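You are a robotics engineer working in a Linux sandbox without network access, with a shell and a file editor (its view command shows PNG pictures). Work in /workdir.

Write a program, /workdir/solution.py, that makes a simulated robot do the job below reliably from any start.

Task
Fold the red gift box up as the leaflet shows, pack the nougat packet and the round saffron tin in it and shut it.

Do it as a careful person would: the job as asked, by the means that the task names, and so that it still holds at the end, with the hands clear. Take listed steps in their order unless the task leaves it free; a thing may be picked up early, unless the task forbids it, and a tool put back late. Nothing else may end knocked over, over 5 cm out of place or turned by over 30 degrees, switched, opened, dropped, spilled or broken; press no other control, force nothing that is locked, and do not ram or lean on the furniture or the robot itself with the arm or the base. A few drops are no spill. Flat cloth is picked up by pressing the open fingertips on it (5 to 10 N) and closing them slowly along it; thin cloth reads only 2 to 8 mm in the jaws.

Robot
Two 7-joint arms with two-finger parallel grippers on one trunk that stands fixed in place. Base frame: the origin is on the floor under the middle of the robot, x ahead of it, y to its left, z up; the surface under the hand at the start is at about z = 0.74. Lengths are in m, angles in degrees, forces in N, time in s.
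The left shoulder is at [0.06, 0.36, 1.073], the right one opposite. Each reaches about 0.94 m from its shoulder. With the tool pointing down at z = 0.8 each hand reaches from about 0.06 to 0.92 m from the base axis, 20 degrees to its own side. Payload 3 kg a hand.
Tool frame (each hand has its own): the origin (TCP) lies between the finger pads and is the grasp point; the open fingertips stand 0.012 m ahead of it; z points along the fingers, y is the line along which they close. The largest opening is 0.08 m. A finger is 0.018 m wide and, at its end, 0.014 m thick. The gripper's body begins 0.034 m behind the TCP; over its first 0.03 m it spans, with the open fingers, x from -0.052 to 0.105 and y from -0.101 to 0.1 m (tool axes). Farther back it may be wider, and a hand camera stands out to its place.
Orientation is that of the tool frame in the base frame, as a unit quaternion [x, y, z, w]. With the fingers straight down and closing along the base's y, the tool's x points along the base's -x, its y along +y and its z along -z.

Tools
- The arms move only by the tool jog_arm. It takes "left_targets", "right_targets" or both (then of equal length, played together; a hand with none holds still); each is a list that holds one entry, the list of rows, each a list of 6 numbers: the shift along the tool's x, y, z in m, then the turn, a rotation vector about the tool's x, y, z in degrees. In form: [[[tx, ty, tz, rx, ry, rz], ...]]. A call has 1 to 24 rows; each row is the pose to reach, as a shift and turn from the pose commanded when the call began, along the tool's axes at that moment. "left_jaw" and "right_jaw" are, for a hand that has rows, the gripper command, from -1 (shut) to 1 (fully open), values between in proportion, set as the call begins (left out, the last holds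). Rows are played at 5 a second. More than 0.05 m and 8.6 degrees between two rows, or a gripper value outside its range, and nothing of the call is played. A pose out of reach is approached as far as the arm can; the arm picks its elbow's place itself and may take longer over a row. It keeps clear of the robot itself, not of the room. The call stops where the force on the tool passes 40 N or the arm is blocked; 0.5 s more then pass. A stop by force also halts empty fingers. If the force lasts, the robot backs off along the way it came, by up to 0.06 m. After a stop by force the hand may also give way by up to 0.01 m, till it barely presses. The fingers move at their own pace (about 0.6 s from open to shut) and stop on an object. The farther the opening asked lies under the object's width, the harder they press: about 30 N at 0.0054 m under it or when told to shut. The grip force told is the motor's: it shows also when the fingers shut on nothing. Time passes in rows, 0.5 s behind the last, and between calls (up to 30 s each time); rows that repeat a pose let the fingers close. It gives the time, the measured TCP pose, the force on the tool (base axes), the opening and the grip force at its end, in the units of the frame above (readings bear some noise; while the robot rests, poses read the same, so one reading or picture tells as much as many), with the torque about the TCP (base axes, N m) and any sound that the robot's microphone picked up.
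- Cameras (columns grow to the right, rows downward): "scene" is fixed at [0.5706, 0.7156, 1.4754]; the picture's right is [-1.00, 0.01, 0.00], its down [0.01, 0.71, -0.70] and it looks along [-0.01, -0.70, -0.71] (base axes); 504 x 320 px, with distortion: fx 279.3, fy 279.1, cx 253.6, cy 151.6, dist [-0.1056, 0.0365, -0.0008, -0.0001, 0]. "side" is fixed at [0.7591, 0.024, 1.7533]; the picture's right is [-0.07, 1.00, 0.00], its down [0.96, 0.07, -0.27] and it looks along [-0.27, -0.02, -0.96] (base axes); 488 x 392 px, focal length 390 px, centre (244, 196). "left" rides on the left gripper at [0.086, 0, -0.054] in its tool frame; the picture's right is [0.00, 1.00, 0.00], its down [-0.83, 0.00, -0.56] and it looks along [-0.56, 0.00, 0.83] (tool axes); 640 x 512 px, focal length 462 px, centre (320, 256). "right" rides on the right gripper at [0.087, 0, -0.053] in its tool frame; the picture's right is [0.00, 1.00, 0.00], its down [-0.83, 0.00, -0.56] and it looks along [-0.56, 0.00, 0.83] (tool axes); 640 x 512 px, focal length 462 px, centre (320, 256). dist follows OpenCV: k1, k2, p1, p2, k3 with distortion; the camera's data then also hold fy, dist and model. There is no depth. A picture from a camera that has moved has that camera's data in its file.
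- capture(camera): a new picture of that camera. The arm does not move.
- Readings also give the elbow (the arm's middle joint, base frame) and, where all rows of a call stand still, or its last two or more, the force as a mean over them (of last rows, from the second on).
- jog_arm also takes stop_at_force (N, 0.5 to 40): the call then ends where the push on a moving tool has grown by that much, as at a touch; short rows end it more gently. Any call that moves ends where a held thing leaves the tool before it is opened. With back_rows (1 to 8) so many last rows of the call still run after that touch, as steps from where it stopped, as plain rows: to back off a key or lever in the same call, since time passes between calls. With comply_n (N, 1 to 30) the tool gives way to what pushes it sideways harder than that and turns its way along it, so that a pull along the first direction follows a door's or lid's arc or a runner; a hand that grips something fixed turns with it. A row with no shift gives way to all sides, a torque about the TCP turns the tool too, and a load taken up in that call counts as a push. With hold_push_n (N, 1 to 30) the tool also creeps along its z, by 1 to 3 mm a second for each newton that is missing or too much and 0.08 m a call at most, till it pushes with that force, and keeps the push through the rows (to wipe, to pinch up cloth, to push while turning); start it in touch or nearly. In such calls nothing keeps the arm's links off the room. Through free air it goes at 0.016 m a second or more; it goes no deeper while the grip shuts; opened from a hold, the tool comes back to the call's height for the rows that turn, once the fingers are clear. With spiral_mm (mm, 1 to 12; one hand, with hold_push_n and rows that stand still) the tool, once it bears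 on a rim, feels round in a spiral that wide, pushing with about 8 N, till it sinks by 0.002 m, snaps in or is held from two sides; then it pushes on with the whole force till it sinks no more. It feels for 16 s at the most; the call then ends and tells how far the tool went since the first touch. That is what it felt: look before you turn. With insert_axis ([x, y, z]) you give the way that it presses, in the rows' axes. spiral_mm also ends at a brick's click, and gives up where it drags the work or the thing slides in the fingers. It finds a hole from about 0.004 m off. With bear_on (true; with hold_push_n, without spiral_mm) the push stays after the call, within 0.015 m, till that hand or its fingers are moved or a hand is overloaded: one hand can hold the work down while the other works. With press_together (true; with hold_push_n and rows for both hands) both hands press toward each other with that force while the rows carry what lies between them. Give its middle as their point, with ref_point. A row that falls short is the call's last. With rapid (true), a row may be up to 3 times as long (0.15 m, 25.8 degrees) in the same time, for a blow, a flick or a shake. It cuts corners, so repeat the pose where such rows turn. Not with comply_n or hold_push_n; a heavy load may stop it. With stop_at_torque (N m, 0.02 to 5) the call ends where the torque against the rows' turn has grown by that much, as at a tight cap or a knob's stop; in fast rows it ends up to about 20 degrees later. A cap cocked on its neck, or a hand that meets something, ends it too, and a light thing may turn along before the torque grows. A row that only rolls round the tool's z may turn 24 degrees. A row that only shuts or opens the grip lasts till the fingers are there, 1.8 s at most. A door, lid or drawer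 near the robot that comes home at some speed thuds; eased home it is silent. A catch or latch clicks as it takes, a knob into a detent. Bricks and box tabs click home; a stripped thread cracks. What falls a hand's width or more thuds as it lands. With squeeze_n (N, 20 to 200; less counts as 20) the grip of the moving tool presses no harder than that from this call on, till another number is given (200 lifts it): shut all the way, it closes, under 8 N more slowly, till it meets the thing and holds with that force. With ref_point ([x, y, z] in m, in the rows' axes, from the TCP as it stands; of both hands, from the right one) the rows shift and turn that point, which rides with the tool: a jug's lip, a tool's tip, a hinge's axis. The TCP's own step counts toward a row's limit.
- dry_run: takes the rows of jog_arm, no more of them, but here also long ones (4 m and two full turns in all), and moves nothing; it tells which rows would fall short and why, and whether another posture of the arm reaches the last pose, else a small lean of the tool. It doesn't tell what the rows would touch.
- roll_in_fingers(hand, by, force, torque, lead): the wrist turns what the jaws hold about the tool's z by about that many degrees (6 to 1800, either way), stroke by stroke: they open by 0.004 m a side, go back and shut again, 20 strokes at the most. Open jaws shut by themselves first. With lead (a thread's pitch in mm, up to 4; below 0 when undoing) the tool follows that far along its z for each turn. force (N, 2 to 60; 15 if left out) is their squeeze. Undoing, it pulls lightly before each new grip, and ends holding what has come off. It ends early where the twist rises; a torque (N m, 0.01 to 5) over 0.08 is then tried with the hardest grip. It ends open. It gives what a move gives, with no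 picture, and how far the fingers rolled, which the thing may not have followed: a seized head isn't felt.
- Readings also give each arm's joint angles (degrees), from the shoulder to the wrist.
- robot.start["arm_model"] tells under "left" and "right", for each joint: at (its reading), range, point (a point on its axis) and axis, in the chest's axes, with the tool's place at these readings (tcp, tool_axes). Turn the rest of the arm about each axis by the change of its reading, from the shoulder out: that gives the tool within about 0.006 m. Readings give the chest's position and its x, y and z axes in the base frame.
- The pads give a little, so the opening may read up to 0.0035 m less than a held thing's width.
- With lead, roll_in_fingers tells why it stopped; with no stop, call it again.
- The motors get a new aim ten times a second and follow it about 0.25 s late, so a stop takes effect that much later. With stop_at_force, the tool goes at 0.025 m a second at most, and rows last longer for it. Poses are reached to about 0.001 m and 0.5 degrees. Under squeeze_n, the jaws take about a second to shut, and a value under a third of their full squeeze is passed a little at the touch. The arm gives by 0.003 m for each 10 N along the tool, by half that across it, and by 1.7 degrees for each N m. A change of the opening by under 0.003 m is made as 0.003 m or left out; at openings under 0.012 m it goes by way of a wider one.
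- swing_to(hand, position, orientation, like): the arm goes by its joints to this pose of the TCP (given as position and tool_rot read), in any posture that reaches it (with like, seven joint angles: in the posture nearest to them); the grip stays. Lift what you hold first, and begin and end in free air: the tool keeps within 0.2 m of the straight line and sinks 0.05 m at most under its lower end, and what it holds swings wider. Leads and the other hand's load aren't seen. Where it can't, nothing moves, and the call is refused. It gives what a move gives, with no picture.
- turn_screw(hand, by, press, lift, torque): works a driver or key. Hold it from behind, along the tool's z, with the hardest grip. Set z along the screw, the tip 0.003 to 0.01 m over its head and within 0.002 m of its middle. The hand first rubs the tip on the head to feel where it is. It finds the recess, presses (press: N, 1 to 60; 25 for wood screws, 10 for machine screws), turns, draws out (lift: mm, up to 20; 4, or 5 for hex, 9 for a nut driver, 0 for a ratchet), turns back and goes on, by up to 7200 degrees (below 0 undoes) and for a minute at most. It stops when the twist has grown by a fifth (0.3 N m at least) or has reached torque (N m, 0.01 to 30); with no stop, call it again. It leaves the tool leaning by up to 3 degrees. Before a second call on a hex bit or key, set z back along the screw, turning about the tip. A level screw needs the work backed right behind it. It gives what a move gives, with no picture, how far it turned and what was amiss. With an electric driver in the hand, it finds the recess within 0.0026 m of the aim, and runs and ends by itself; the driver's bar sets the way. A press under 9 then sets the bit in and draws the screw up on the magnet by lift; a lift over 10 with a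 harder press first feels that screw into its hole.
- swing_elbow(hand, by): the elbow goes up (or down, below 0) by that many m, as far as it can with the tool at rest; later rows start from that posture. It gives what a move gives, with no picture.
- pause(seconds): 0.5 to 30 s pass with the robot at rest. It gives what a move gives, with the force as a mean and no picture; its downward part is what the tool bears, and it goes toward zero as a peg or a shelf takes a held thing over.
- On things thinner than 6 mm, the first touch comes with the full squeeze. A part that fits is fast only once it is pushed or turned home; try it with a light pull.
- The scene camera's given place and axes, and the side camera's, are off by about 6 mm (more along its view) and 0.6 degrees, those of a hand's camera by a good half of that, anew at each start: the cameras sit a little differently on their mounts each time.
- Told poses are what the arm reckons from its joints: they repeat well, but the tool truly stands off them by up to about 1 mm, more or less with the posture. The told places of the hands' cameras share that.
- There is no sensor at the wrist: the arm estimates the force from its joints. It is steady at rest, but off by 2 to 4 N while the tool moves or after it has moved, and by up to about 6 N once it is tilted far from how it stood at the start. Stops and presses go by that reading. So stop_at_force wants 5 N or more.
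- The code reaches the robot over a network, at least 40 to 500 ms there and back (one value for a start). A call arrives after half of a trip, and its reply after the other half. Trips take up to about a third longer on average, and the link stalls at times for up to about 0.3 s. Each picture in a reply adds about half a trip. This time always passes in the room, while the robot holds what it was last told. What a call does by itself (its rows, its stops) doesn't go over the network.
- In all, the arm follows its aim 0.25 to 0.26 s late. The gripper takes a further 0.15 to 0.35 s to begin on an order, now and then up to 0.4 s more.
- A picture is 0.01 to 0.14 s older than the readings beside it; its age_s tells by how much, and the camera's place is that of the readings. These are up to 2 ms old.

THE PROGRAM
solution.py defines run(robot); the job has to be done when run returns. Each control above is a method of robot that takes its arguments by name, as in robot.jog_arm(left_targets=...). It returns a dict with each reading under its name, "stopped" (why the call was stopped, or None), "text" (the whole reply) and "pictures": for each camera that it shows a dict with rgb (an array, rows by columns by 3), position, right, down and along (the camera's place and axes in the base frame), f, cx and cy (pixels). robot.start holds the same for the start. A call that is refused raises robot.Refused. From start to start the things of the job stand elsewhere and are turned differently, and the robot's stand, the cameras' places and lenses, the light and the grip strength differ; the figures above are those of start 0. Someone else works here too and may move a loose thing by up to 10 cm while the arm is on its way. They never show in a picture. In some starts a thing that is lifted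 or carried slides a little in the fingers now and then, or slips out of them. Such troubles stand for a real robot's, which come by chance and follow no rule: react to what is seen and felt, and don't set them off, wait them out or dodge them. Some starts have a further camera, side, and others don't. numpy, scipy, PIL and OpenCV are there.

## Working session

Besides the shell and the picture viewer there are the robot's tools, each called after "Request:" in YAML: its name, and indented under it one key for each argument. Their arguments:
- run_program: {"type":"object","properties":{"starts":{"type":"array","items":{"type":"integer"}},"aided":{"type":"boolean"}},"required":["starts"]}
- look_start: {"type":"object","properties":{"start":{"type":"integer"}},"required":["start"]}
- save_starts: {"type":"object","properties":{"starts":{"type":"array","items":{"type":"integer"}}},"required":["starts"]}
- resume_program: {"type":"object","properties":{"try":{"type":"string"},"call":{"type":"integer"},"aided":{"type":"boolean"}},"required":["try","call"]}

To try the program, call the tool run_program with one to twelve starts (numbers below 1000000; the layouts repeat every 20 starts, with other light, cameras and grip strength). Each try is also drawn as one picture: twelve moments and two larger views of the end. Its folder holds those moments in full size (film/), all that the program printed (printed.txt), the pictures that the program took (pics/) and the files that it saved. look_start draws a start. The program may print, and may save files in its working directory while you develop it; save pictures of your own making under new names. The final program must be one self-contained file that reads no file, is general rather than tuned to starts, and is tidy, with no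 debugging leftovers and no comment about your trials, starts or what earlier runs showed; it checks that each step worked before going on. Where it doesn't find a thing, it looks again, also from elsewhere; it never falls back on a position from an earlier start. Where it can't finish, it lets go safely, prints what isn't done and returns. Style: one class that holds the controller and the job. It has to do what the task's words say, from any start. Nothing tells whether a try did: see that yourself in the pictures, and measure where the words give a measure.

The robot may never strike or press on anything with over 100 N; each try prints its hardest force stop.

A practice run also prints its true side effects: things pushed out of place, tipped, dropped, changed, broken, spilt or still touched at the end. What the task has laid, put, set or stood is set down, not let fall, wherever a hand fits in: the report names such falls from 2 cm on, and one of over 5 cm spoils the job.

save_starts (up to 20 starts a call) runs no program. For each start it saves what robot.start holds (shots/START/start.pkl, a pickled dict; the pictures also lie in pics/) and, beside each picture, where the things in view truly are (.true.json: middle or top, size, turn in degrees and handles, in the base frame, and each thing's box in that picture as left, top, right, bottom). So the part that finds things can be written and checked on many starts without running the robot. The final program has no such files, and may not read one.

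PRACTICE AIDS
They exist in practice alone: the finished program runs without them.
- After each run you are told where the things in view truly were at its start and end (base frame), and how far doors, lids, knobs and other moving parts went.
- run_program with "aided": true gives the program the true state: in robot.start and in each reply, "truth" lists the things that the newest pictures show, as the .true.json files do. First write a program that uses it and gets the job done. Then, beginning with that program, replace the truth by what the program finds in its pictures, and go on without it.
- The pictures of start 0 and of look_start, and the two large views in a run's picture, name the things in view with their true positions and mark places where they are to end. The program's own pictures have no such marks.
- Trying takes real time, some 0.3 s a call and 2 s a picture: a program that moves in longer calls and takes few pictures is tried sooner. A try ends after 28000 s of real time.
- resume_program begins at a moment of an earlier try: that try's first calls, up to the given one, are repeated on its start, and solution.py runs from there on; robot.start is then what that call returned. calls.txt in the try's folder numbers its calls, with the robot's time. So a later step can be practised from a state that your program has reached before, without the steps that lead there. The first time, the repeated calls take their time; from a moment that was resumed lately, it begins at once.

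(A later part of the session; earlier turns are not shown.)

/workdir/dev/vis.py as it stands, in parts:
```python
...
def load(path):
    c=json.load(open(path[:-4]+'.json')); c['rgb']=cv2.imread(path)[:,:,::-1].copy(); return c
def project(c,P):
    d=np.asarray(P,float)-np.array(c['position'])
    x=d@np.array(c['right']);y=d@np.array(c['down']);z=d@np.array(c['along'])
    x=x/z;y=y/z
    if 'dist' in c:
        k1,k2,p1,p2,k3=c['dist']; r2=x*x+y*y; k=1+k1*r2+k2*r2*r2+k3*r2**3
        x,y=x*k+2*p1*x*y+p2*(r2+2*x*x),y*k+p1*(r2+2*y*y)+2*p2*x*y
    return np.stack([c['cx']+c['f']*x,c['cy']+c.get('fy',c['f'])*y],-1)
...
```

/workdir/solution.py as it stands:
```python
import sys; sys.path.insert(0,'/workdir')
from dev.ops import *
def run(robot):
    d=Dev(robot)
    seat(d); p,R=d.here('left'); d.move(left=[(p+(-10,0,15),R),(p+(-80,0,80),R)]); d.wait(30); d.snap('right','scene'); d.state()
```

View /workdir/runs/074_start13/film.png

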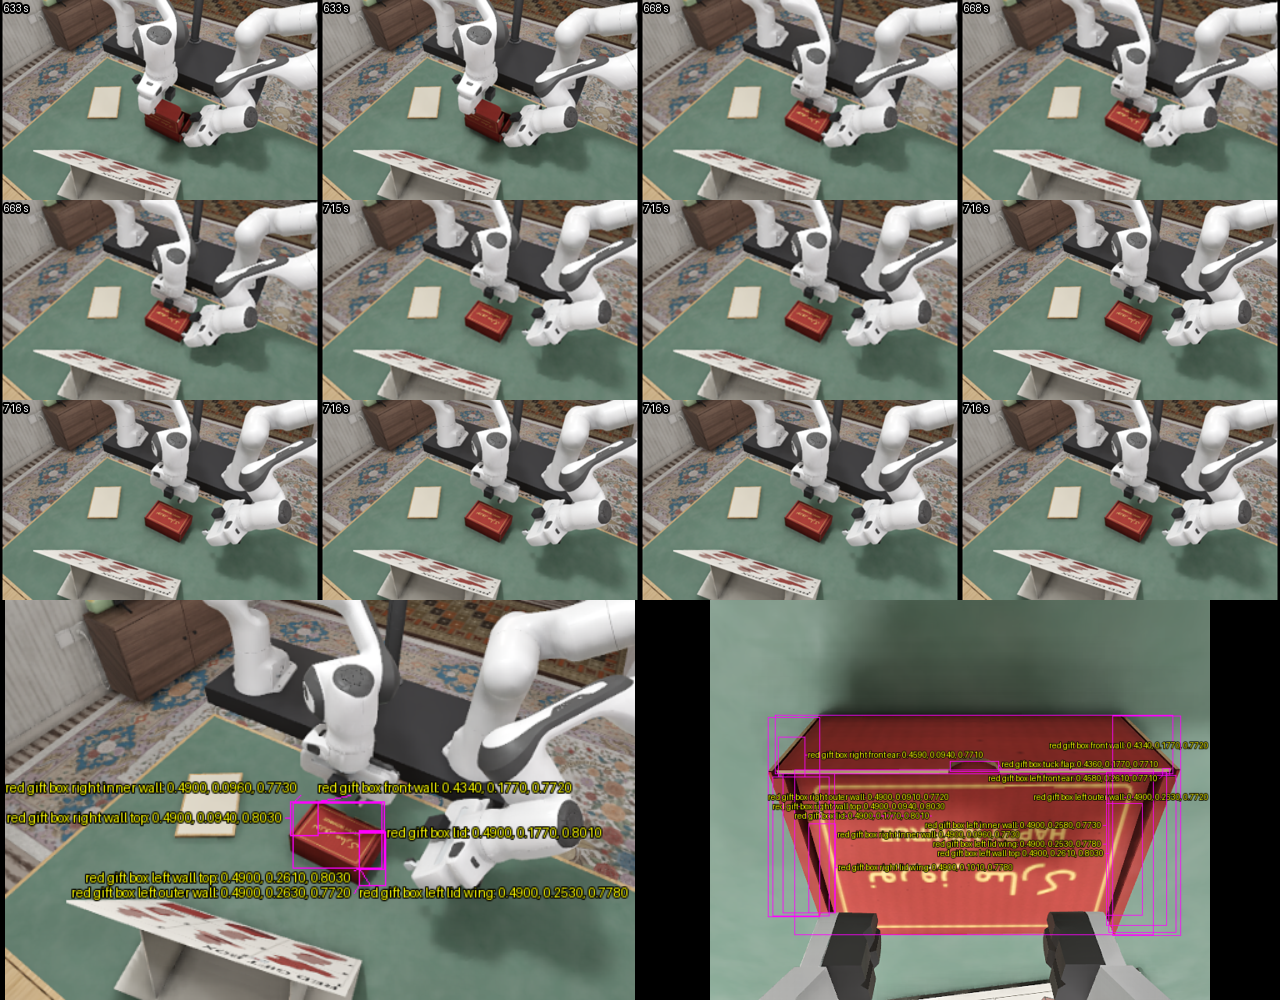

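```bash
cd /workdir; cat dev/vis.py dev/geom.py; cat dev/kin.py | head -70; cat dev/fake.py | head -60; python - <<'E'
import pickle,json
s=pickle.load(open('shots/0/start.pkl','rb')); print(s.keys())
for k,v in s['pictures'].items(): print(k,{a:(b if a!='rgb' else b.shape) for a,b in v.items()})
E
```

```text
import cv2,json,numpy as np
def load(path):
    c=json.load(open(path[:-4]+'.json')); c['rgb']=cv2.imread(path)[:,:,::-1].copy(); return c
def project(c,P):
    d=np.asarray(P,float)-np.array(c['position'])
    x=d@np.array(c['right']);y=d@np.array(c['down']);z=d@np.array(c['along'])
    x=x/z;y=y/z
    if 'dist' in c:
        k1,k2,p1,p2,k3=c['dist']; r2=x*x+y*y; k=1+k1*r2+k2*r2*r2+k3*r2**3
        x,y=x*k+2*p1*x*y+p2*(r2+2*x*x),y*k+p1*(r2+2*y*y)+2*p2*x*y
    return np.stack([c['cx']+c['f']*x,c['cy']+c.get('fy',c['f'])*y],-1)
def ortho(c,cx,cy,yaw,z,xr,yr,res):
    xs=np.arange(xr[0],xr[1],res); ys=np.arange(yr[1],yr[0],-res)
    X,Y=np.meshgrid(xs,ys); co,si=np.cos(np.radians(yaw)),np.sin(np.radians(yaw))
    P=np.stack([cx+co*X-si*Y,cy+si*X+co*Y,np.full_like(X,z)],-1)
    uv=project(c,P).astype(np.float32)-0.5
    return cv2.remap(c['rgb'],uv[...,0],uv[...,1],cv2.INTER_CUBIC)
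import numpy as np
HALF=[(0,-116),(83,-115),(109,-113),(133,-99),(133,-57),(148,-56),(210,-50),(212.5,-39),(212.5,39),(210,50),(148,56),(133,57),(133,99),(109,113),(83,116),(105,130),(122,148),(130,165),(130,201),(77,220),(72.5,228),(72.5,261),(66,275),(52,281),(0,281)]
OUT=np.array(HALF+[(-x,y) for x,y in HALF[::-1]],float)
def R2(a): a=np.radians(a); return np.array([[np.cos(a),-np.sin(a)],[np.sin(a),np.cos(a)]])
import numpy as np,pickle
from scipy.spatial.transform import Rotation as Rot
M=pickle.load(open('/workdir/shots/0/start.pkl','rb'))['arm_model']; CH=np.array([0,0,1.0732])
def rv(a,t):
    K=np.array([[0,-a[2],a[1]],[a[2],0,-a[0]],[-a[1],a[0],0]]); return np.eye(3)+np.sin(t)*K+(1-np.cos(t))*K@K
def fk(h,q):
    m=M[h]; R=np.eye(3); t=np.zeros(3); P=[];A=[];Rs=[]
    for i in range(7):
        p=R@m['point'][i]+t; a=R@m['axis'][i]; a/=np.linalg.norm(a); P.append(p+CH); A.append(a)
        Q=rv(a,np.radians(q[i]-m['at'][i])); R=Q@R; t=Q@(t-p)+p
    p=R@m['tcp']+t+CH; T=R@np.array(m['tool_axes']).T
    J=np.array([np.r_[np.cross(A[i],p-P[i]),A[i]] for i in range(7)]).T
    return p,T,J,np.array(P),np.array(A)
def step(h,q,pose,it=6):
    q=np.array(q,float)
    for _ in range(it):
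        p,T,J,_,_=fk(h,q); e=np.r_[pose[0]-p,Rot.from_matrix(pose[1]@T.T).as_rotvec()]
        if np.abs(e).max()<2e-4: break
        d=J.T@np.linalg.solve(J@J.T+1e-5*np.eye(6),e); q+=np.degrees(d*min(1,.3/np.abs(d).max()))
    return q,np.abs(e).max()
def sigma(h,q):
    J=fk(h,q)[2].copy(); J[3:]*=.25; return np.linalg.svd(J,compute_uv=False)[-1]
def margin(h,q):
    r=np.array(M[h]['range']); return min((q-r[:,0]).min(),(r[:,1]-q).min())
def dense(poses,ds=.015,da=5):
    out=[poses[0]]
    for a,b in zip(poses,poses[1:]):
        w=Rot.from_matrix(a[1].T@b[1]).as_rotvec(); k=int(max(np.linalg.norm(b[0]-a[0])/ds,np.degrees(np.linalg.norm(w))/da))+1
        out+=[(a[0]+(b[0]-a[0])*j/k,a[1]@Rot.from_rotvec(w*j/k).as_matrix()) for j in range(1,k+1)]
    return out
def follow(h,q,poses):
    Q=[]
    for P in dense([fk(h,q)[:2]]+poses): q,e=step(h,q,P); Q.append(q if e<3e-3 else q*np.nan)
    return np.array(Q)
def swivel(h,q,deg):
    pose=fk(h,q)[:2]
    for _ in range(int(abs(deg)/3)):
        p,T,J,P,A=fk(h,q); n=np.linalg.svd(J)[2][-1]; u=P[4]-P[0]; u/=np.linalg.norm(u)
        ve=sum(n[i]*np.cross(A[i],P[3]-P[i]) for i in range(3)); r=P[3]-P[0]; r-=u*(r@u); w=np.cross(r,ve)@u/(r@r)
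        q,_=step(h,q+np.clip(n*3*np.sign(deg)/w,-15,15),pose)
    return q
import numpy as np
from dev.kin import *
def capsules(h,q):
    p,T,J,P,A=fk(h,q); z=T[:,2]; w=P[4]; f=A[4]*np.sign(A[4]@(w-P[3])); b=A[5]*(-1 if h=='left' else 1)
    C=[(P[0],P[2],.07),(P[3]-.05*A[3],P[3]+.05*A[3],.065),(w-.38*f,w-.24*f,.06),(w-.24*f+.03*b,w-.1*f+.08*b,.04),(w-.1*f+.08*b,w+.08*b,.052),(w,p-.207*z,.058),(p-.245*z,p-.12*z,.05),
       (p-.07*z-.07*T[:,1],p-.07*z+.07*T[:,1],.04),(p-.07*z,p-.06*z+.09*T[:,0],.028)]
    return np.array([np.r_[a+(b-a)*t,r] for a,b,r in C for t in np.linspace(0,1,5)])
def gap(ql,qr):
    a,b=capsules('left',ql),capsules('right',qr)
    return (np.linalg.norm(a[:,None,:3]-b[None,:,:3],axis=2)-a[:,None,3]-b[None,:,3]).min()
class Fake:
    """Kinematics only: tells the worst conditioning, joint margin and arm gap of each call."""
    def __init__(s,box=(.47,.28,-65)):
        s.q={h:np.array(M[h]['at']) for h in M}; s.c={h:fk(h,s.q[h])[:2] for h in M}; s.w={h:.08 for h in M}; s.t=0; s.box=box; s.start=s.reply(); s.worst=[]
    def reply(s):
        r=dict(stopped=None,text='',t=s.t,truth=[dict(name='red gift box',centre=np.array([*s.box[:2],.741]),yaw=s.box[2],tilt=0)])
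        for h in M: r.update({h+'_moment':np.zeros(3),h+'_position':s.c[h][0]+(0,0,s.pen(h)),h+'_tool_rot':Rot.from_matrix(s.c[h][1]).as_quat(),h+'_force':np.array([0,0,2000*s.pen(h)]),h+'_grip_width':s.w[h],h+'_elbow':fk(h,s.q[h])[3][3],h+'_joint angles':s.q[h].round(1).tolist()})
        return r
    def pen(s,h):
        p,R=s.c[h]; w=s.w[h]; return max(0,.74-min((p+R@(x,y,.012))[2] for x in(-.0105,.0105) for y in(-w/2-.014,w/2+.014)))
    def jog_arm(s,**k):
        hs=[h for h in M if h+'_targets' in k]; c0=dict(s.c); sg=1;mg=999;gp=9;zl=9;q6=999;q4=0;q4m=999
        for i in range(len(k[hs[0]+'_targets'][0])):
            for h in hs:
                r=np.array(k[h+'_targets'][0][i]); s.c[h]=(c0[h][0]+c0[h][1]@r[:3],c0[h][1]@Rot.from_rotvec(r[3:],degrees=True).as_matrix())
                q=follow(h,s.q[h],[s.c[h]])[-1]
                if np.isnan(q[0]): print('!!! unreachable',h,s.c[h][0],file=__import__('sys').stderr); raise SystemExit
                s.q[h]=q; sg=min(sg,sigma(h,q)); mg=min(mg,margin(h,q)); q6=min(q6,q[5]); q4=max(q4,q[3]); q4m=min(q4m,q[3]); c=capsules(h,q)[:30]; zl=min(zl,(c[:,2]-c[:,3]).min())
            gp=min(gp,gap(s.q['left'],s.q['right'])); s.t+=.2
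        for h in hs:
            if h+'_jaw' in k: s.w[h]=(k[h+'_jaw']+1)*.04
        s.t+=.7; s.worst.append((sg,mg,gp,zl,q6,-q4,q4m)); return s.reply()
    def swing_to(s,hand,position,orientation,like):
        s.c[hand]=(np.array(position),Rot.from_quat(orientation).as_matrix()); s.q[hand]=follow(hand,np.array(like,float),[s.c[hand]])[-1]; s.t+=4; return s.reply()
    def swing_elbow(s,hand,by):
        z=lambda q: fk(hand,q)[3][3][2]; q=s.q[hand]; z1=z(q)+by; sg=1 if (z(swivel(hand,q,3))-z(q))*by>0 else -1
        for _ in range(60):
            q2=swivel(hand,q,3*sg)
            if abs(z(q2)-z1)>=abs(z(q)-z1) or margin(hand,q2)<2: break
            q=q2
        s.q[hand]=q; s.t+=2; return s.reply()
    def capture(s,camera): return {}
    def pause(s,seconds): return s.reply()
    def tell(s,tag):
        w=np.array(s.worst).min(0); s.worst=[]
        print('%-14s t%.0f sigma %.3f margin %.0f gap %.0f low %.0f q6 %.0f q4 %.0f..%.0f'%(tag,s.t,w[0],w[1],w[2]*1000,(w[3]-.74)*1000,w[4],w[6],-w[5]),*[np.round(s.q[h]).astype(int) for h in M],*[fk(h,s.q[h])[3][3].round(2).tolist() for h in M],file=__import__('sys').stderr)
dict_keys(['stopped', 'text', 't', 'left_position', 'left_tool_rot', 'left_force', 'left_moment', 'left_grip_width', 'left_grasp_force', 'left_joint angles', 'left_elbow', 'right_position', 'right_tool_rot', 'right_force', 'right_moment', 'right_grip_width', 'right_grasp_force', 'right_joint angles', 'right_elbow', 'chest position', 'chest axes', 'pictures', 'arm_model'])
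scene {'position': array([0.5706, 0.7156, 1.4754]), 'right': array([-0.9999,  0.0144,  0.    ]), 'down': array([ 0.0103,  0.7145, -0.6995]), 'along': array([-0.0101, -0.6995, -0.7146]), 'f': 279.3, 'cx': 253.6, 'cy': 151.6, 'fy': 279.1, 'dist': array([-1.056e-01,  3.650e-02, -8.000e-04, -1.000e-04,  0.000e+00]), 'model': 'radial', 'age_s': 0.027, 'rgb': (320, 504, 3)}
right {'position': array([ 0.4794, -0.3004,  1.044 ]), 'right': array([-1.0e-04,  1.0e+00, -1.4e-03]), 'down': array([0.826 , 0.0009, 0.5638]), 'along': array([ 0.5638, -0.0012, -0.826 ]), 'f': 461.9, 'cx': 320.0, 'cy': 256.0, 'age_s': 0.039, 'rgb': (512, 640, 3)}
left {'position': array([0.3954, 0.227 , 1.0319]), 'right': array([-4.e-04,  1.e+00, -9.e-04]), 'down': array([8.264e-01, 8.000e-04, 5.632e-01]), 'along': array([ 5.632e-01, -6.000e-04, -8.264e-01]), 'f': 461.9, 'cx': 320.0, 'cy': 256.0, 'age_s': 0.035, 'rgb': (512, 640, 3)}
side {'position': array([0.7591, 0.024 , 1.7533]), 'right': array([-0.0723,  0.9974,  0.    ]), 'down': array([ 0.9605,  0.0696, -0.2694]), 'along': array([-0.2687, -0.0195, -0.963 ]), 'f': 389.6, 'cx': 244.0, 'cy': 196.0, 'age_s': 0.045, 'rgb': (392, 488, 3)}
```

```bash
cd /workdir; python - <<'E'
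import json,glob
for i in range(20):
    T={}
    for f in glob.glob(f'shots/{i}/pics/*.true.json'):
        j=json.load(open(f)); 
        for t in (j if isinstance(j,list) else j.get('things',j.get('truth'))): T[t['name']]=t
    g=lambda n:('%.3f %.3f %4.0f'%(*T[n]['centre'][:2],T[n].get('yaw',0)) if n in T else '   -   ')
    print(i,'box',g('red gift box'),'| noug',g('nougat packet'),'| tin',g('round saffron tin'),'| board',g('gift board'),'| leaf',g('gift box leaflet'), len(glob.glob(f'shots/{i}/pics/*.png')))
print(T.keys())
E
```

```text
0 box 0.552 0.146   -9 | noug 0.446 -0.228   36 | tin 0.508 -0.302   48 | board 0.475 -0.262   40 | leaf    -    4
1 box 0.554 0.267 -104 | noug 0.620 -0.028   31 | tin 0.676 -0.107   43 | board 0.646 -0.065   35 | leaf    -    4
2 box 0.480 0.201   26 | noug 0.524 -0.049  -94 | tin 0.427 -0.049  -82 | board 0.479 -0.049  -90 | leaf    -    4
3 box 0.462 0.219  -78 | noug 0.469 -0.075  -51 | tin 0.398 -0.141  -39 | board 0.436 -0.106  -47 | leaf    -    4
4 box 0.469 0.129  -33 | noug 0.623 -0.387 -169 | tin 0.598 -0.293 -157 | board 0.611 -0.343 -165 | leaf    -    4
5 box 0.458 0.129 -120 | noug 0.509 -0.336  123 | tin 0.586 -0.277  135 | board 0.544 -0.309  127 | leaf 0.881 0.085 -101 4
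6 box 0.495 0.100  -81 | noug 0.489 -0.337 -150 | tin 0.435 -0.257 -138 | board 0.464 -0.300 -146 | leaf 0.913 0.098  -77 4
7 box 0.511 0.160  -30 | noug 0.658 -0.121 -120 | tin 0.571 -0.079 -108 | board 0.618 -0.102 -116 | leaf    -    4
8 box 0.465 0.233 -112 | noug 0.464 -0.085   62 | tin 0.552 -0.125   74 | board 0.505 -0.103   66 | leaf    -    4
9 box 0.414 0.266 -109 | noug 0.478 -0.160 -114 | tin 0.386 -0.127 -102 | board 0.435 -0.145 -110 | leaf    -    4
10 box 0.566 0.224  -49 | noug 0.608 -0.235 -154 | tin 0.558 -0.151 -142 | board 0.585 -0.196 -150 | leaf    -    4
11 box 0.454 0.089  -99 | noug 0.375 -0.197   15 | tin 0.407 -0.289   27 | board 0.390 -0.240   19 | leaf 0.886 0.037  -77 4
12 box 0.533 0.158  -37 | noug 0.480 -0.157   64 | tin 0.570 -0.194   76 | board 0.522 -0.174   68 | leaf    -    4
13 box 0.472 0.203   -7 | noug 0.494 -0.176  118 | tin 0.576 -0.125  130 | board 0.532 -0.152  122 | leaf    -    4
14 box 0.456 0.185  -59 | noug 0.544 -0.185  -59 | tin 0.464 -0.241  -47 | board 0.507 -0.211  -55 | leaf    -    4
15 box 0.440 0.193  -81 | noug 0.409 -0.100  -32 | tin 0.364 -0.186  -20 | board 0.388 -0.140  -28 | leaf    -    4
16 box 0.565 0.160 -143 | noug 0.543 -0.199   14 | tin 0.572 -0.292   26 | board 0.557 -0.242   18 | leaf    -    4
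17 box 0.436 0.295 -136 | noug 0.452 -0.044   30 | tin 0.506 -0.124   42 | board    -    | leaf    -    4
18 box 0.486 0.177  -86 | noug 0.519 -0.282 -155 | tin 0.471 -0.197 -143 | board 0.497 -0.242 -151 | leaf    -    4
19 box 0.524 0.275   10 | noug 0.438 -0.084   52 | tin 0.518 -0.139   64 | board 0.475 -0.109   56 | leaf    -    4
dict_keys(['red gift box', 'nougat packet', 'red gift box inside', 'round saffron tin', 'gift board', 'red gift box left back ear', 'red gift box back wall', 'red gift box left lid wing', 'red gift box lid', 'red gift box left outer wall', 'red gift box left wall top', 'red gift box left inner wall', 'red gift box tuck flap', 'red gift box right back ear', 'red gift box right lid wing', 'red gift box left front ear'])
```

```bash
cd /workdir; cat > tmp/col.py <<'E'
import sys; sys.path.insert(0,'/workdir')
from dev.vis import *; from dev.geom import *
import glob,json
def truth(i):
    T={}
    for f in glob.glob(f'shots/{i}/pics/*.true.json'):
        j=json.load(open(f))
        for t in (j if isinstance(j,list) else j.get('things',j.get('truth'))): T[t['name']]=t
    return T
if __name__=='__main__':
  rows=[]
  for i in range(20):
    b=truth(i)['red gift box']; o=''
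    for cam in('left','right','scene','side'):
        c=load(f'shots/{i}/pics/000_{cam}.png'); im=cv2.GaussianBlur(c['rgb'].astype(np.float32),(0,0),1.5)+1
        r=(im[...,0]-im[...,1])/(im[...,0]+im[...,1]); g=(im[...,1]-im[...,2])/(im[...,2]+im[...,1])
        m=r<-.07; red=r>.35; w=(im.min(2)>150)&(abs(r)<.05)
        p=lambda a:'%.2f/%.2f'%tuple(np.percentile(a,(10,90))) if len(a)>50 else '   -   '
        o+=' | %s mat r%s g%s red %s'%(cam[:2],p(r[m]),p(g[m]),p(r[red])) if cam in('left','scene') else ''
    print(i,o)
E
python tmp/col.py; python - <<'E'
import cv2,numpy as np
ims=[cv2.resize(cv2.imread(f'/workdir/shots/{i}/pics/000_left.png')[::-1,::-1],(320,256),interpolation=cv2.INTER_AREA) for i in range(20)]
cv2.imwrite('/workdir/tmp/a.png',np.vstack([np.hstack(ims[i:i+5]) for i in range(0,20,5)]))
E
```

```text
0  | le mat r-0.10/-0.09 g0.05/0.07 red 0.35/0.39 | sc mat r-0.13/-0.11 g0.05/0.07 red 0.35/0.41
1  | le mat r-0.15/-0.13 g0.02/0.02 red 0.36/0.39 | sc mat r-0.13/-0.11 g0.03/0.04 red 0.36/0.49
2  | le mat r-0.14/-0.12 g0.03/0.04 red 0.35/0.40 | sc mat r-0.13/-0.11 g0.04/0.05 red 0.35/0.40
3  | le mat r-0.13/-0.12 g0.03/0.04 red 0.36/0.42 | sc mat r-0.15/-0.12 g0.02/0.04 red 0.36/0.41
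4  | le mat r-0.11/-0.09 g0.04/0.05 red 0.35/0.40 | sc mat r-0.11/-0.09 g0.05/0.07 red 0.35/0.40
5  | le mat r-0.15/-0.13 g0.03/0.04 red 0.35/0.41 | sc mat r-0.16/-0.13 g0.01/0.03 red 0.36/0.40
6  | le mat r-0.15/-0.12 g0.02/0.04 red 0.36/0.41 | sc mat r-0.14/-0.12 g0.01/0.03 red 0.35/0.45
7  | le mat r-0.12/-0.10 g0.05/0.06 red 0.35/0.44 | sc mat r-0.15/-0.13 g0.04/0.06 red 0.35/0.42
8  | le mat r-0.12/-0.10 g0.05/0.06 red 0.37/0.41 | sc mat r-0.11/-0.09 g0.06/0.08 red 0.35/0.43
9  | le mat r-0.13/-0.12 g0.04/0.06 red 0.35/0.41 | sc mat r-0.12/-0.10 g0.04/0.06 red 0.35/0.40
10  | le mat r-0.14/-0.12 g0.04/0.05 red 0.35/0.43 | sc mat r-0.14/-0.10 g0.04/0.07 red 0.35/0.56
11  | le mat r-0.12/-0.10 g0.04/0.06 red 0.36/0.41 | sc mat r-0.11/-0.09 g0.06/0.08 red 0.36/0.47
12  | le mat r-0.10/-0.08 g0.06/0.07 red 0.35/0.41 | sc mat r-0.14/-0.12 g0.04/0.06 red 0.36/0.39
13  | le mat r-0.11/-0.10 g0.05/0.06 red 0.35/0.41 | sc mat r-0.11/-0.09 g0.05/0.06 red 0.35/0.39
14  | le mat r-0.08/-0.07 g0.10/0.12 red 0.36/0.46 | sc mat r-0.11/-0.09 g0.07/0.09 red 0.35/0.43
15  | le mat r-0.12/-0.10 g0.04/0.06 red 0.36/0.42 | sc mat r-0.13/-0.11 g0.02/0.04 red 0.35/0.41
16  | le mat r-0.12/-0.10 g0.04/0.05 red 0.37/0.42 | sc mat r-0.18/-0.08 g-0.05/0.03 red 0.37/0.45
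17  | le mat r-0.14/-0.12 g0.03/0.04 red 0.35/0.39 | sc mat r-0.13/-0.11 g0.03/0.05 red 0.35/0.37
18  | le mat r-0.11/-0.10 g0.05/0.06 red 0.36/0.42 | sc mat r-0.10/-0.08 g0.06/0.08 red 0.35/0.42
19  | le mat r-0.15/-0.13 g0.02/0.03 red 0.35/0.42 | sc mat r-0.17/-0.14 g0.01/0.03 red 0.35/0.40
```

View /workdir/tmp/a.png

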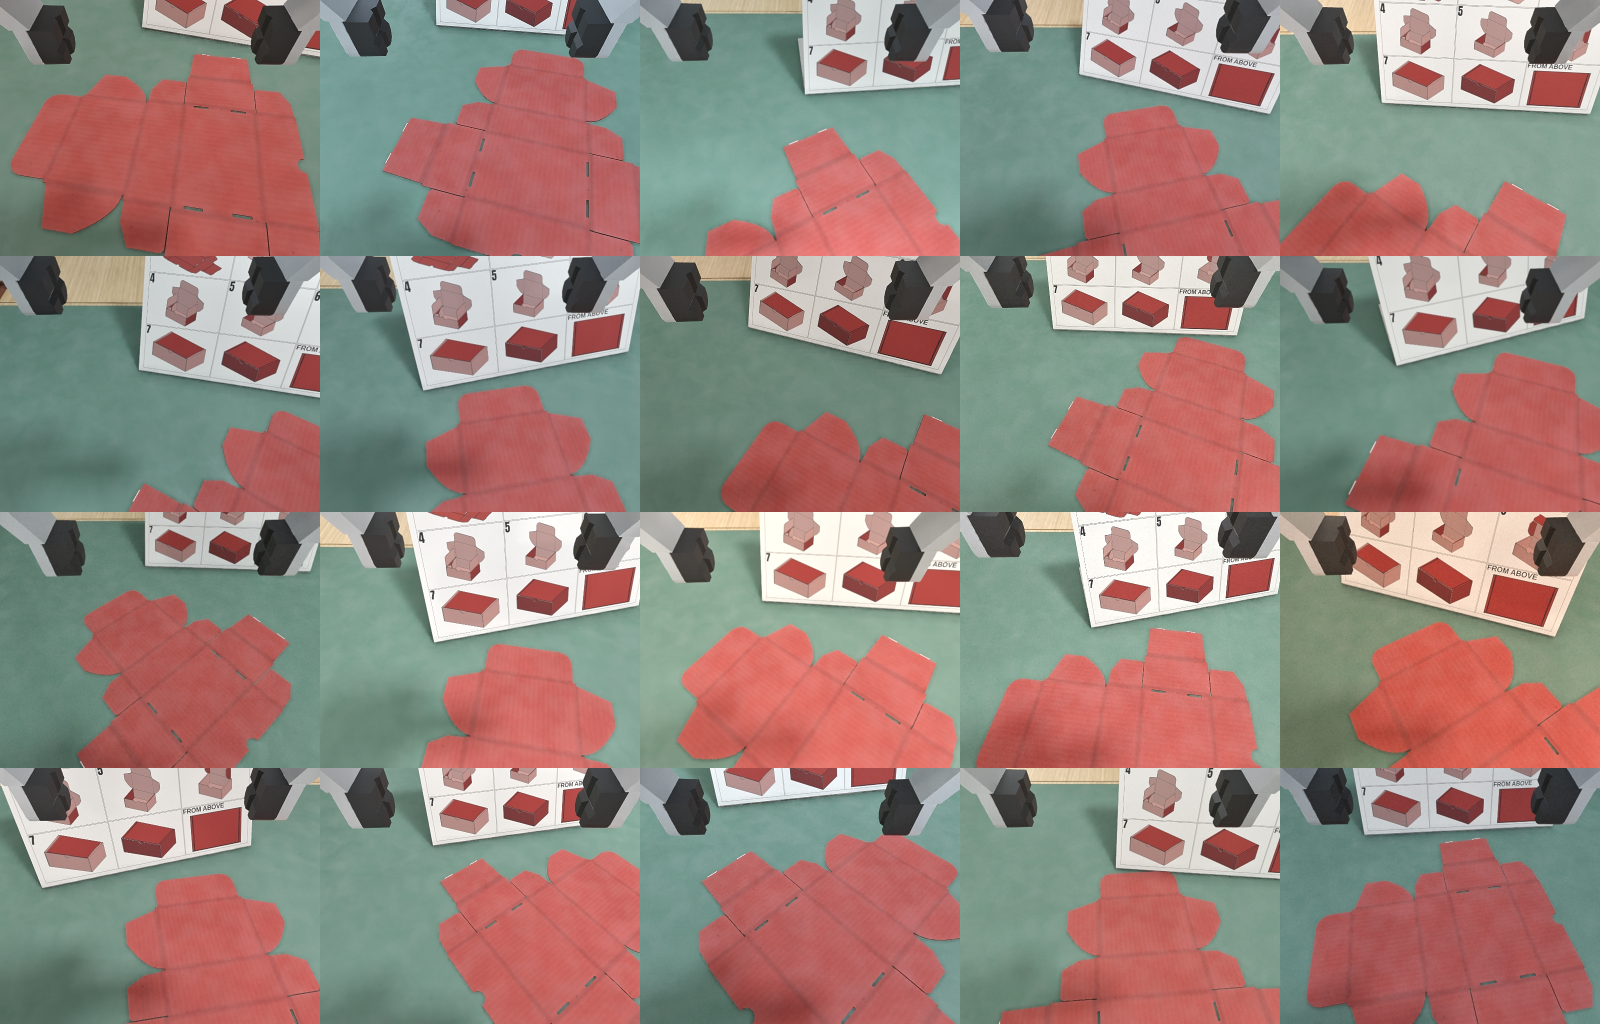

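```bash
cd /workdir; for r in 052 053 059 061 067 068; do echo "== $r"; sed -n '3,$p' runs/${r}_*/solution.py; done; python - <<'E'
import sys; sys.path.insert(0,'tmp')
from col import *
import pickle
print([ (truth(i)['red gift box']['centre'][2],truth(i)['red gift box'].get('tilt')) for i in range(20)])
for i in (0,1,5,9,17):
    s=pickle.load(open(f'shots/{i}/start.pkl','rb')); print(s['left_position'],s['right_position'],s['chest position'],s['left_tool_rot'],s['left_joint angles'],s['right_joint angles'])
print(s['arm_model']['left']['range'])
E
grep -A1 -E "elbow|swing|hold M|let go|shifted|upright|pushed|eased" runs/053_start13/printed.txt | cut -c1-170 | head -60
```

```text
== 052
def run(robot):
    d=Dev(robot); frontwall(d); backwall(d); elbow(d,'left',1.21)
    shift(d); d.snap('side')
== 053
def run(robot):
    d=Dev(robot); backwall(d); elbow(d,'left',1.21)
    shift(d); d.snap('side'); b=d.truth['red gift box']; d.org[:2]=b['centre'][:2]
    elbow(d,'left',1.21); frontear(d,-1); elbow(d,'left',1.21); backear(d,-1); unhold(d,1); elbow(d,'left',1.21); hold(d,-1); elbow(d,'right',1.25); frontear(d,1); backear(d,1); d.snap('scene'); 
    unhold(d,-1); hold(d,1); elbow(d,'left',1.21); upright(d); d.snap('scene','side')
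== 059
def run(robot):
    d=Dev(robot); d.snap('side'); reframe(d)
    unhold(d,1); pinch(d,1); sidelift(d,-1); curl(d,-1); d.snap('side'); tuckwall(d,-1)
    d.snap('left'); d.state()
== 061
def run(robot):
    d=Dev(robot); d.snap('side'); d.showq=True
    d.move(left=[at((-170,-40,140),tool(-90))],quiet=True)
    pinch(d,-1); unpinch(d,1); slide(d,-1,(.50,.315,-78)); elbow(d,'left',1.21)
    sidelift(d,1); d.showq=False; curl(d,1); d.snap('side'); tuckwall(d,1)
    d.snap('right'); d.state(); d.joints()
== 067
def run(robot):
    d=Dev(robot); d.snap('side'); tuckwall(d,1,first=()); d.showq=True
    slide(d,-1,(.49,.18,-90)); unpinch(d,-1); d.snap('side','scene')
    pack(d,'nougat packet',-31,5,6,15,50); pack(d,'round saffron tin',26,8,0,24,51)
    d.snap('scene')
== 068
def run(robot):
    d=Dev(robot); d.snap('side')
    pack(d,'nougat packet',-31,5,6,16,50,9,10); pack(d,'round saffron tin',26,-3,0,24,51)
    d.snap('scene')
[(0.741, 0), (0.741, 0), (0.741, 0), (0.741, 0), (0.741, 0), (0.741, 0), (0.741, 0), (0.741, 0), (0.741, 0), (0.741, 0), (0.741, 0), (0.741, 0), (0.741, 0), (0.741, 0), (0.741, 0), (0.741, 0), (0.741, 0), (0.741, 0), (0.741, 0), (0.741, 0)]
[0.4823, 0.2271, 0.9784] [0.5661, -0.3003, 0.9912] [-0.0, 0.0003, 1.0732] [-0.001, 1.0, 0.0, 0.0] [11.5, -10.3, 6.0, 145.2, 1.5, 45.0, 16.4] [5.6, -0.7, 1.1, 132.1, 0.0, 48.6, 6.7]
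[0.5053, 0.3427, 1.0073] [0.483, -0.0457, 1.0395] [0.0, -0.0001, 1.073] [0.0, 1.0, 0.0, 0.0] [1.5, -12.6, 0.8, 142.9, 0.2, 49.8, 2.1] [32.9, -1.6, 3.7, 125.3, 0.1, 56.3, 36.5]
[0.6221, 0.267, 1.0671] [0.4377, -0.2824, 1.0819] [-0.0002, 0.0001, 1.0731] [0.0, 1.0, 0.0, 0.0] [6.5, 4.0, 3.0, 114.2, -0.2, 61.9, 9.5] [6.7, -29.3, 4.5, 146.1, 2.5, 63.1, 9.4]
[0.4836, 0.3607, 1.0238] [0.564, -0.1034, 1.0788] [-0.0001, -0.0002, 1.073] [0.0, 1.0, 0.0, 0.0] [-2.6, -18.0, 2.5, 145.5, 1.0, 52.6, -0.8] [22.7, 2.7, 4.3, 114.0, -0.2, 63.2, 27.1]
[0.4078, 0.3199, 0.9859] [0.4062, -0.0584, 1.0769] [0.0, 0.0, 1.0731] [0.0, 1.0, 0.001, 0.0] [2.3, -28.4, 4.6, 160.6, 2.9, 47.8, 4.4] [31.5, -15.6, 9.0, 134.6, 2.8, 60.8, 38.8]
[[-164.0, 164.0], [-99.0, 99.0], [-164.0, 164.0], [6.0, 174.0], [-164.0, 164.0], [-33.0, 179.0], [-209.0, 119.0]]
#2 89s elbow 1.221 | l p[-15 303 112] e[-0.3  0.2  0.4] F[-1 -1  1] w0.0
      box [1. 1. 1.] yaw+0 tilt0 F=86 
#5 97s hold M[-130.   80. -170.] | r p[165   1  15] e[ 0.2  0.9 11.5] F[ -2 -10  22] w75.7
      box [1. 2. 1.] yaw+0 tilt0 F=86 
--
#23 154s let go | l p[-31 -70 268] e[-0.8 -0.   0.5] F[1 2 1] w40.0
      box [2. 1. 1.] yaw+0 tilt0 F=86 B=84 lid=5 RBe=-1 Rw=4 
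#24 155s elbow 1.219 | l p[-30 -70 268] e[0.  0.  0.7] F[1 1 1] w40.0
#27 163s grip | l p[-30 -56  52] e[-0.3  0.7  0.5] F[ 2  3 -2] w2.0
--
#29 169s shifted | l p[-30 -57  53] e[0.2 0.1 0.2] F[1 0 0] w2.0 | r p[195   0 119] e[0.3 0.3 0.4] F[ 1  0 -1] w75.7
      box [ 3. -1.  1.] yaw+0 tilt0 F=90 B=83 LBe=-1 RBe=-1 Rw=4 
#32 176s hold M[-130. -210.   40.] | r p[164   0  15] e[-0.7  0.4 12.1] F[ 5 -7 22] w75.7
      box [ 3. -1.  2.] yaw+0 tilt0 F=90 B=83 LBe=-1 RBe=-1 Rw=4 
#33 179s let go | l p[-30 -60 112] e[-0.1  0.4  0. ] F[ 1  3 -1] w40.0
      box [ 3. -1.  1.] yaw+0 tilt0 F=86 B=83 lid=5 RBe=-1 Rw=4 
--
#40 201s elbow 1.208 | l p[-118  -37  110] e[-0.   0.3 -0.1] F[2 2 1] w0.0
#41 206s behind ear | l p[-131   46   39] e[0.2 0.5 0.4] F[ 1  1 -1] w50.2
--
#48 232s hold M[-140.  370.   70.] | l p[-165    0   16] e[-0.4 -0.2  9. ] F[ 0 -6 24] w76.3
      box [0. 3. 1.] yaw+0 tilt0 LFe=96 LBe=88 RBe=-1 Lw=1 Rw=4 
#49 234s elbow 1.253 | r p[192   0 119] e[ 0.1 -0.8  0.3] F[ 1  1 -1] w75.7
#52 245s swept 165 | r p[ 59 -38  34] e[0.4 0.3 0.4] F[1 0 0] w0.0
--
#63 288s hold M[-330.   10.  100.] | r p[165   0  15] e[ 0.1  0.4 10.3] F[ 6 -5 20] w76.0
      box [-2.  7.  1.] yaw+1 tilt0 LFe=96 RFe=100 LBe=88 RBe=85 Lw=1 Rw=4 
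#64 290s elbow 1.207 | l p[-195    0  122] e[0.2 0.1 0.4] F[ 1 -1 -1] w76.3
#66 298s front pushed | l p[-41 -70  50] e[-0.7 -0.   0. ] F[ 0  1 -1] w0.0
      box [-2.  7.  1.] yaw+1 tilt0 F=81 B=75 LFe=96 RFe=100 LBe=88 RBe=85 Rw=4 
#67 301s front eased | l p[-41 -82  50] e[-1.1  0.1  0.4] F[-1  0 -1] w0.0
#69 309s back pushed | l p[-41  41 207] e[-0.9  0.1  0.3] F[0 3 0] w0.0
      box [-2.  7.  1.] yaw+1 tilt0 F=81 B=92 lid=11 RFe=100 LBe=88 RBe=85 Lw=1 Rw=4 
#70 312s back eased | l p[-41 100 206] e[-0.6 -0.5 -0.6] F[ 0  0 -2] w0.0
      box [-2.  7.  1.] yaw+1 tilt0 F=81 B=86 lid=7 RFe=100 LBe=88 RBe=85 Lw=1 Rw=4 
```

```bash
cd /workdir; grep -h -B2 -A1 "left the tool" runs/*/printed.txt | cut -c1-330 | head -14; grep -h ">>" runs/0[4-7]*/printed.txt | cut -c1-250 | sed 's/[0-9.-]\+/N/g' | sort | uniq -c | sort -rn | head -14; sed -n 1,60p runs/067_start13/printed.txt | grep -v "box \[" | cut -c1-150 | head -14;  grep -v "box \[" runs/059_start13/printed.txt | cut -c1-150 | head -30
```

```text
#33 461s a90 | r p[85 -3 33] e[ 0.7  0.1 -0.3] F[ 0  0 -1] w8.4
      box [ 2. -1.  1.] yaw+0 tilt0 F=90 B=87 lid=6 RFe=90 LBe=90 RBe=90 Lo=90 Lt=87 Li=93 Ro=90 Rt=51 Ri=126 Rw=4 
   STOP stopped in row 2 (right hand): the held thing left the tool; the commanded pose is now the measured one
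--
#2 462s w | r p[84 -2 33] e[-0.2  0.6  0.2] F[-1  0  0] w10.4
         [90.3, 50.8, 125.6] tab [78.3  5.6] 3.1
   STOP stopped in row 3 (right hand): the held thing left the tool; the commanded pose is now the measured one
#3 464s z17 | r p[84 -2 32] e[-0.4  1.1  3.1] F[ 0  0 -1] w7.0
         [90.4, 52.8, 125.7] tab [80.4  5.4] 2.6
   STOP stopped in row 4 (right hand): the held thing left the tool; the commanded pose is now the measured one
#4 466s z14 | r p[83 -2 32] e[-0.5  1.4  5.9] F[ 3 -2 10] w7.0
      4    >> heard: click, click
      1    >> left hand out of reach, approached as far as the arm can: row N (row N: the arm would meet the robot's body; short by N m and N degrees)
      1    >> left hand out of reach, approached as far as the arm can: row N (row N: joint N, N at its end (N is at the shoulder); short by N m and N degrees)
      1    >> left hand out of reach, approached as far as the arm can: row N
state restored
   pic 1 side
#2 462s w | r p[84 -2 33] e[-0.1  0.8  0.1] F[2 0 0] w6.1
#3 465s f15 | r p[84 -1 32] e[-0.4  1.6 -1.1] F[ 8 -5 16] w6.1
   >> heard: click, click
#4 467s f30 | r p[83 -1 29] e[-0.8  2.4 -3.5] F[ 11 -11  30] w6.7
#5 470s up | r p[ 84  -3 115] e[ -0.4  -0.2 -21.8] F[ 0 -1 -2] w23.5
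#6 472s swing | r p[170 -40 152] e[-0.1 -0.4  0.4] F[-1  0 -1] w23.5
#7 477s slid | l p[-46 -57  50] e[-0.5  0.3  2. ] F[-2  1  6] w2.0 q104 -62 -116 150 -82 33 -30 | r p[170 -41 152] e[-0.1 -0.5  0.4] F[ 0  0 -1] w23.5
#8 481s released | l p[-170  -70  130] e[ 0.   0.3 -0.3] F[-1  0 -2] w27.8 q70 -62 -96 157 -62 48 -58
   pic 9 side
   pic 10 scene
{'name': 'nougat packet', 'centre': [0.494, -0.176, 0.759], 'size': [0.085, 0.05, 0.02], 'yaw': 118.0, 'tilt': 0, 'foot_top_z': [0.749, 0.769]}
#11 486s at item | r p[356   3  30] e[ 0.  -0.6 -0.1] F[1 1 0] w80.0 q51 27 -23 139 33 18 61
state restored
   pic 1 side
#6 326s pinched | r p[ 45 -57  50] e[0.1 0.2 1.9] F[ 3 -1  2] w2.0
#8 331s elbow 1.213 | l p[-255  -20   72] e[-1.1  0.2 -0.3] F[ 2  3 -2] w40.0
edge z0 0.4 f0 0.0  65:0.2 64:0.7 63:2.4 62:3.9
#16 346s first | l p[-238  -20   47] e[-2.5  0.4  0.8] F[-6  1  1] w39.1
#17 349s off | l p[-256  -20   14] e[-1.3 -0.1 -0.2] F[1 0 2] w40.0
#18 351s bite | l p[-248  -20   13] e[-2.   0.5 -0.3] F[-4  1  1] w39.7
#19 354s lifted | l p[-197  -20   69] e[-0.7 -0.   0.2] F[-1  3  0] w40.0
#20 356s curl 20 70 | l p[-183   -3   83] e[-1.  -0.2 -0.3] F[ 0  1 -2] w40.0
#21 358s curl 40 62 | l p[-161   -3  101] e[-1.  -0.5 -0.3] F[0 1 0] w40.0
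#22 360s curl 60 58 | l p[-132   -3  111] e[-1.4 -0.4 -0.3] F[0 2 1] w40.0
#23 361s curl 75 60 | l p[-105   -3  109] e[-1.4  0.  -0.5] F[0 1 0] w40.0
#24 363s curl 88 68 | l p[-79  -3  98] e[-0.7 -0.1  0.3] F[-2  1  0] w40.0
#25 364s curl 90 90 | l p[-72  -3  79] e[-0.4 -0.4 -0.4] F[-2  2  0] w40.0
   pic 26 side
#27 367s a10 | l p[-64  -3  69] e[-1.   0.1  0.1] F[-3  2  0] w51.0
#28 369s a35 | l p[-67  -3  50] e[-0.6  0.3 -0.4] F[-1  1  0] w43.2
#29 370s a55 | l p[-72  -3  39] e[-0.4  0.4 -0.2] F[0 1 1] w32.8
#30 372s a70 | l p[-78  -3  33] e[-0.9 -0.1 -0.3] F[0 1 0] w23.2
#31 374s a82 | l p[-82  -3  33] e[-0.8  0.2  0. ] F[ 0  1 -1] w11.6
#32 376s a90 | l p[-84  -3  33] e[ 0.1 -0.3  0.1] F[ 0  1 -1] w8.7
#33 378s z18 | l p[-84  -3  32] e[-0.4  0.3  2.5] F[-1 -1  7] w9.0
#34 379s z15 | l p[-84  -3  32] e[-0.3  0.4  5.2] F[ 0 -2 14] w8.7
#35 381s z13 | l p[-84  -2  32] e[-0.3  0.5  6.7] F[ 0 -2 17] w8.7
#36 382s z11 | l p[-84  -3  31] e[0.3 0.3 8.2] F[-1 -4 22] w8.7
#37 384s z9 | l p[-84  -3  31] e[ 0.4  0.4 10.2] F[-1 -5 25] w8.7
#38 386s z7 | l p[-83  -3  31] e[ 0.7  0.5 12.1] F[-2 -6 30] w8.7
#39 388s shut | l p[-84  -2  30] e[-0.4  0.6 11.1] F[-3 -5 29] w6.4
   >> heard: click, click
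```

```bash
cd /workdir; cat > tmp/outl.py <<'E'
import sys; sys.path.insert(0,'/workdir'); sys.path.insert(0,'/workdir/tmp')
from col import *
from scipy.optimize import least_squares
from scipy.spatial.transform import Rotation as Rot
from scipy.ndimage import map_coordinates
P=[];N=[]
for a,b in zip(OUT,np.roll(OUT,-1,0)):
    L=np.linalg.norm(b-a)
    if L<8: continue
    t=(b-a)/L
    for s in np.arange(4,L-3.9,5): P.append(a+t*s); N.append((t[1],-t[0]))
P=np.array(P);N=np.array(N)
acc=np.zeros((920,960));cnt=acc.copy()
def cam(c,x):
    c=dict(c); R=Rot.from_rotvec(x[6:9],degrees=True).as_matrix()
    for k in('right','down','along'): c[k]=R@c[k]
    c['position']=np.array(c['position'])+np.r_[0,0,x[5]/1000]; return c
W=lambda x,p: np.concatenate([(p@R2(x[2]).T+x[:2])/1000,np.full(p.shape[:-1]+(1,),.742)],-1)
for i in range(20):
    b=truth(i)['red gift box']; c=load(f'shots/{i}/pics/000_left.png'); im=cv2.GaussianBlur(c['rgb'].astype(np.float32),(0,0),.7)+8
    t=np.log(im[...,0]/im[...,1]); x=np.r_[b['centre'][0]*1000,b['centre'][1]*1000,b['yaw'],np.zeros(6)]
    for reach in(12,6,4):
        s=np.linspace(-reach,reach,49); Q=W(x,P[:,None]+N[:,None]*s[:,None]); uv=project(cam(c,x),Q)
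        v=map_coordinates(t,[uv[...,1]-.5,uv[...,0]-.5],order=1,cval=np.nan)
        ok=(v[:,:4].mean(1)>.42)&(v[:,-4:].mean(1)<-.03)&np.isfinite(v).all(1)
        f=np.clip((v-v[:,-4:].mean(1,keepdims=True))/(v[:,:4].mean(1,keepdims=True)-v[:,-4:].mean(1,keepdims=True)),0,1).mean(1)
        e=project(cam(c,x),W(x,P+N*((f-.5)*2*reach)[:,None]))[ok]
        def res(x):
            k=cam(c,x); d=np.outer((e[:,0]-k['cx'])/k['f'],k['right'])+np.outer((e[:,1]-k['cy'])/k['f'],k['down'])+k['along']
            q=(k['position']+d*((.742-k['position'][2])/d[:,2:]))[:,:2]*1000
            return np.r_[(((q-x[:2])@R2(x[2])-P[ok])*N[ok]).sum(1),x[3:5],x[5]/3*3,x[6:9]/.35*3]
        r=least_squares(res,x,loss='soft_l1'); x=r.x
    print(i,ok.sum(),(x[:3]-np.r_[b['centre'][0]*1000,b['centre'][1]*1000,b['yaw']]).round(1),x[5:].round(2),np.abs(r.fun).mean().round(2))
    X,Y=np.meshgrid(np.arange(-240,240,.5)+.25,np.arange(310,-150,-.5)-.25); uv=project(cam(c,x),W(x,np.stack([X,Y],-1)))
    v=map_coordinates(t,[uv[...,1]-.5,uv[...,0]-.5],order=1,cval=np.nan); g=np.isfinite(v)
    if ok.sum()>70: acc[g]+=np.clip((v[g]+.2)/.85,0,1); cnt+=g
acc=acc+acc[:,::-1]; cnt=cnt+cnt[:,::-1]; m=acc/np.maximum(cnt,1)
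cs,_=cv2.findContours((m>.5).astype(np.uint8),cv2.RETR_EXTERNAL,cv2.CHAIN_APPROX_NONE); c=max(cs,key=len)
p=cv2.approxPolyDP(c,1.3,True)[:,0]; p=np.c_[p[:,0]*.5-239.75,309.75-p[:,1]*.5]; print(p[p[:,0]>-1].tolist())
im=cv2.cvtColor((m*255).astype(np.uint8),cv2.COLOR_GRAY2BGR); cv2.polylines(im,[np.c_[(OUT[:,0]+240)*2,(310-OUT[:,1])*2].round().astype(np.int32)],True,(0,0,255),1); cv2.imwrite('tmp/a.png',im[:,400:])
E
python tmp/outl.py
```

```text
0 205 [-3.6 -0.7  0. ] [-4.91  0.09 -0.37 -0.  ] 0.55
1 194 [-1.8  2.6 -0.9] [-3.38  0.    0.02 -0.  ] 0.57
2 112 [ 2.3  2.7 -0.3] [-3.4   0.14 -0.33 -0.  ] 0.7
3 140 [-2.1  0.6 -0.2] [-9.94 -0.09  0.07  0.  ] 0.57
4 110 [2.6 2.3 0.3] [-0.18 -0.04  0.05 -0.  ] 0.52
5 82 [1.3 4.1 0.2] [-4.19  0.01  0.04  0.  ] 0.58
6 115 [7.4 2.4 0.5] [-0.8  -0.01  0.02 -0.  ] 0.35
7 99 [0.1 2.4 0.1] [-4.14  0.05  0.05  0.  ] 0.58
8 177 [ 1.   1.9 -0.2] [-6.26  0.44  0.18 -0.  ] 0.58
9 128 [2.6 1.8 0.5] [ 2.38 -0.07  0.07 -0.  ] 0.48
10 216 [ 1.  -6.4  0.3] [-2.6  -0.33 -0.33 -0.  ] 0.55
11 110 [ 4.   1.7 -0.6] [-0.37  0.02 -0.03 -0.  ] 0.38
12 172 [3.4 0.6 0.3] [ 1.35 -0.08 -0.28  0.  ] 0.54
13 144 [-0.7  0.6 -0.6] [-16.15  -0.02  -0.76   0.  ] 0.72
14 122 [-4.3  2.7 -0.5] [-2.89  0.09 -0.06  0.  ] 0.48
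15 120 [ 4.5  1.3 -0.5] [-6.4   0.17  0.02 -0.  ] 0.42
16 147 [-3.5  3.1 -0.3] [-5.32  0.96  0.07 -0.  ] 0.65
17 178 [-0.2  5.1 -0.3] [ 0.48  0.24 -0.15  0.  ] 0.6
18 135 [ 0.8 -0.5  0.4] [-3.84 -0.07  0.33 -0.  ] 0.55
19 197 [-3.1  1.2 -0.4] [-7.91  0.2  -0.54 -0.  ] 0.57
[[2.25, -105.25], [5.75, -106.75], [9.25, -110.25], [10.75, -114.75], [12.75, -115.75], [81.25, -115.75], [83.75, -114.25], [109.25, -112.75], [130.75, -100.75], [133.25, -98.25], [133.25, -61.75], [130.25, -57.75], [131.25, -56.25], [145.25, -55.75], [148.25, -52.75], [209.25, -50.25], [210.75, -49.25], [210.75, -41.25], [211.75, -39.25], [211.75, -19.25], [210.75, -16.75], [211.75, 39.25], [210.75, 41.25], [210.75, 48.75], [209.25, 50.25], [148.25, 52.75], [143.75, 56.25], [131.75, 56.25], [130.75, 58.25], [133.75, 62.75], [133.25, 98.75], [109.25, 112.75], [84.75, 114.25], [79.25, 117.75], [89.25, 121.25], [102.25, 129.25], [113.25, 140.25], [127.75, 160.75], [129.75, 165.25], [129.75, 199.25], [129.25, 200.75], [126.75, 202.25], [79.25, 218.75], [77.25, 220.75], [76.25, 223.75], [72.25, 226.25], [72.25, 259.75], [70.25, 267.75], [65.75, 274.25], [58.75, 278.75], [52.25, 280.25]]
```

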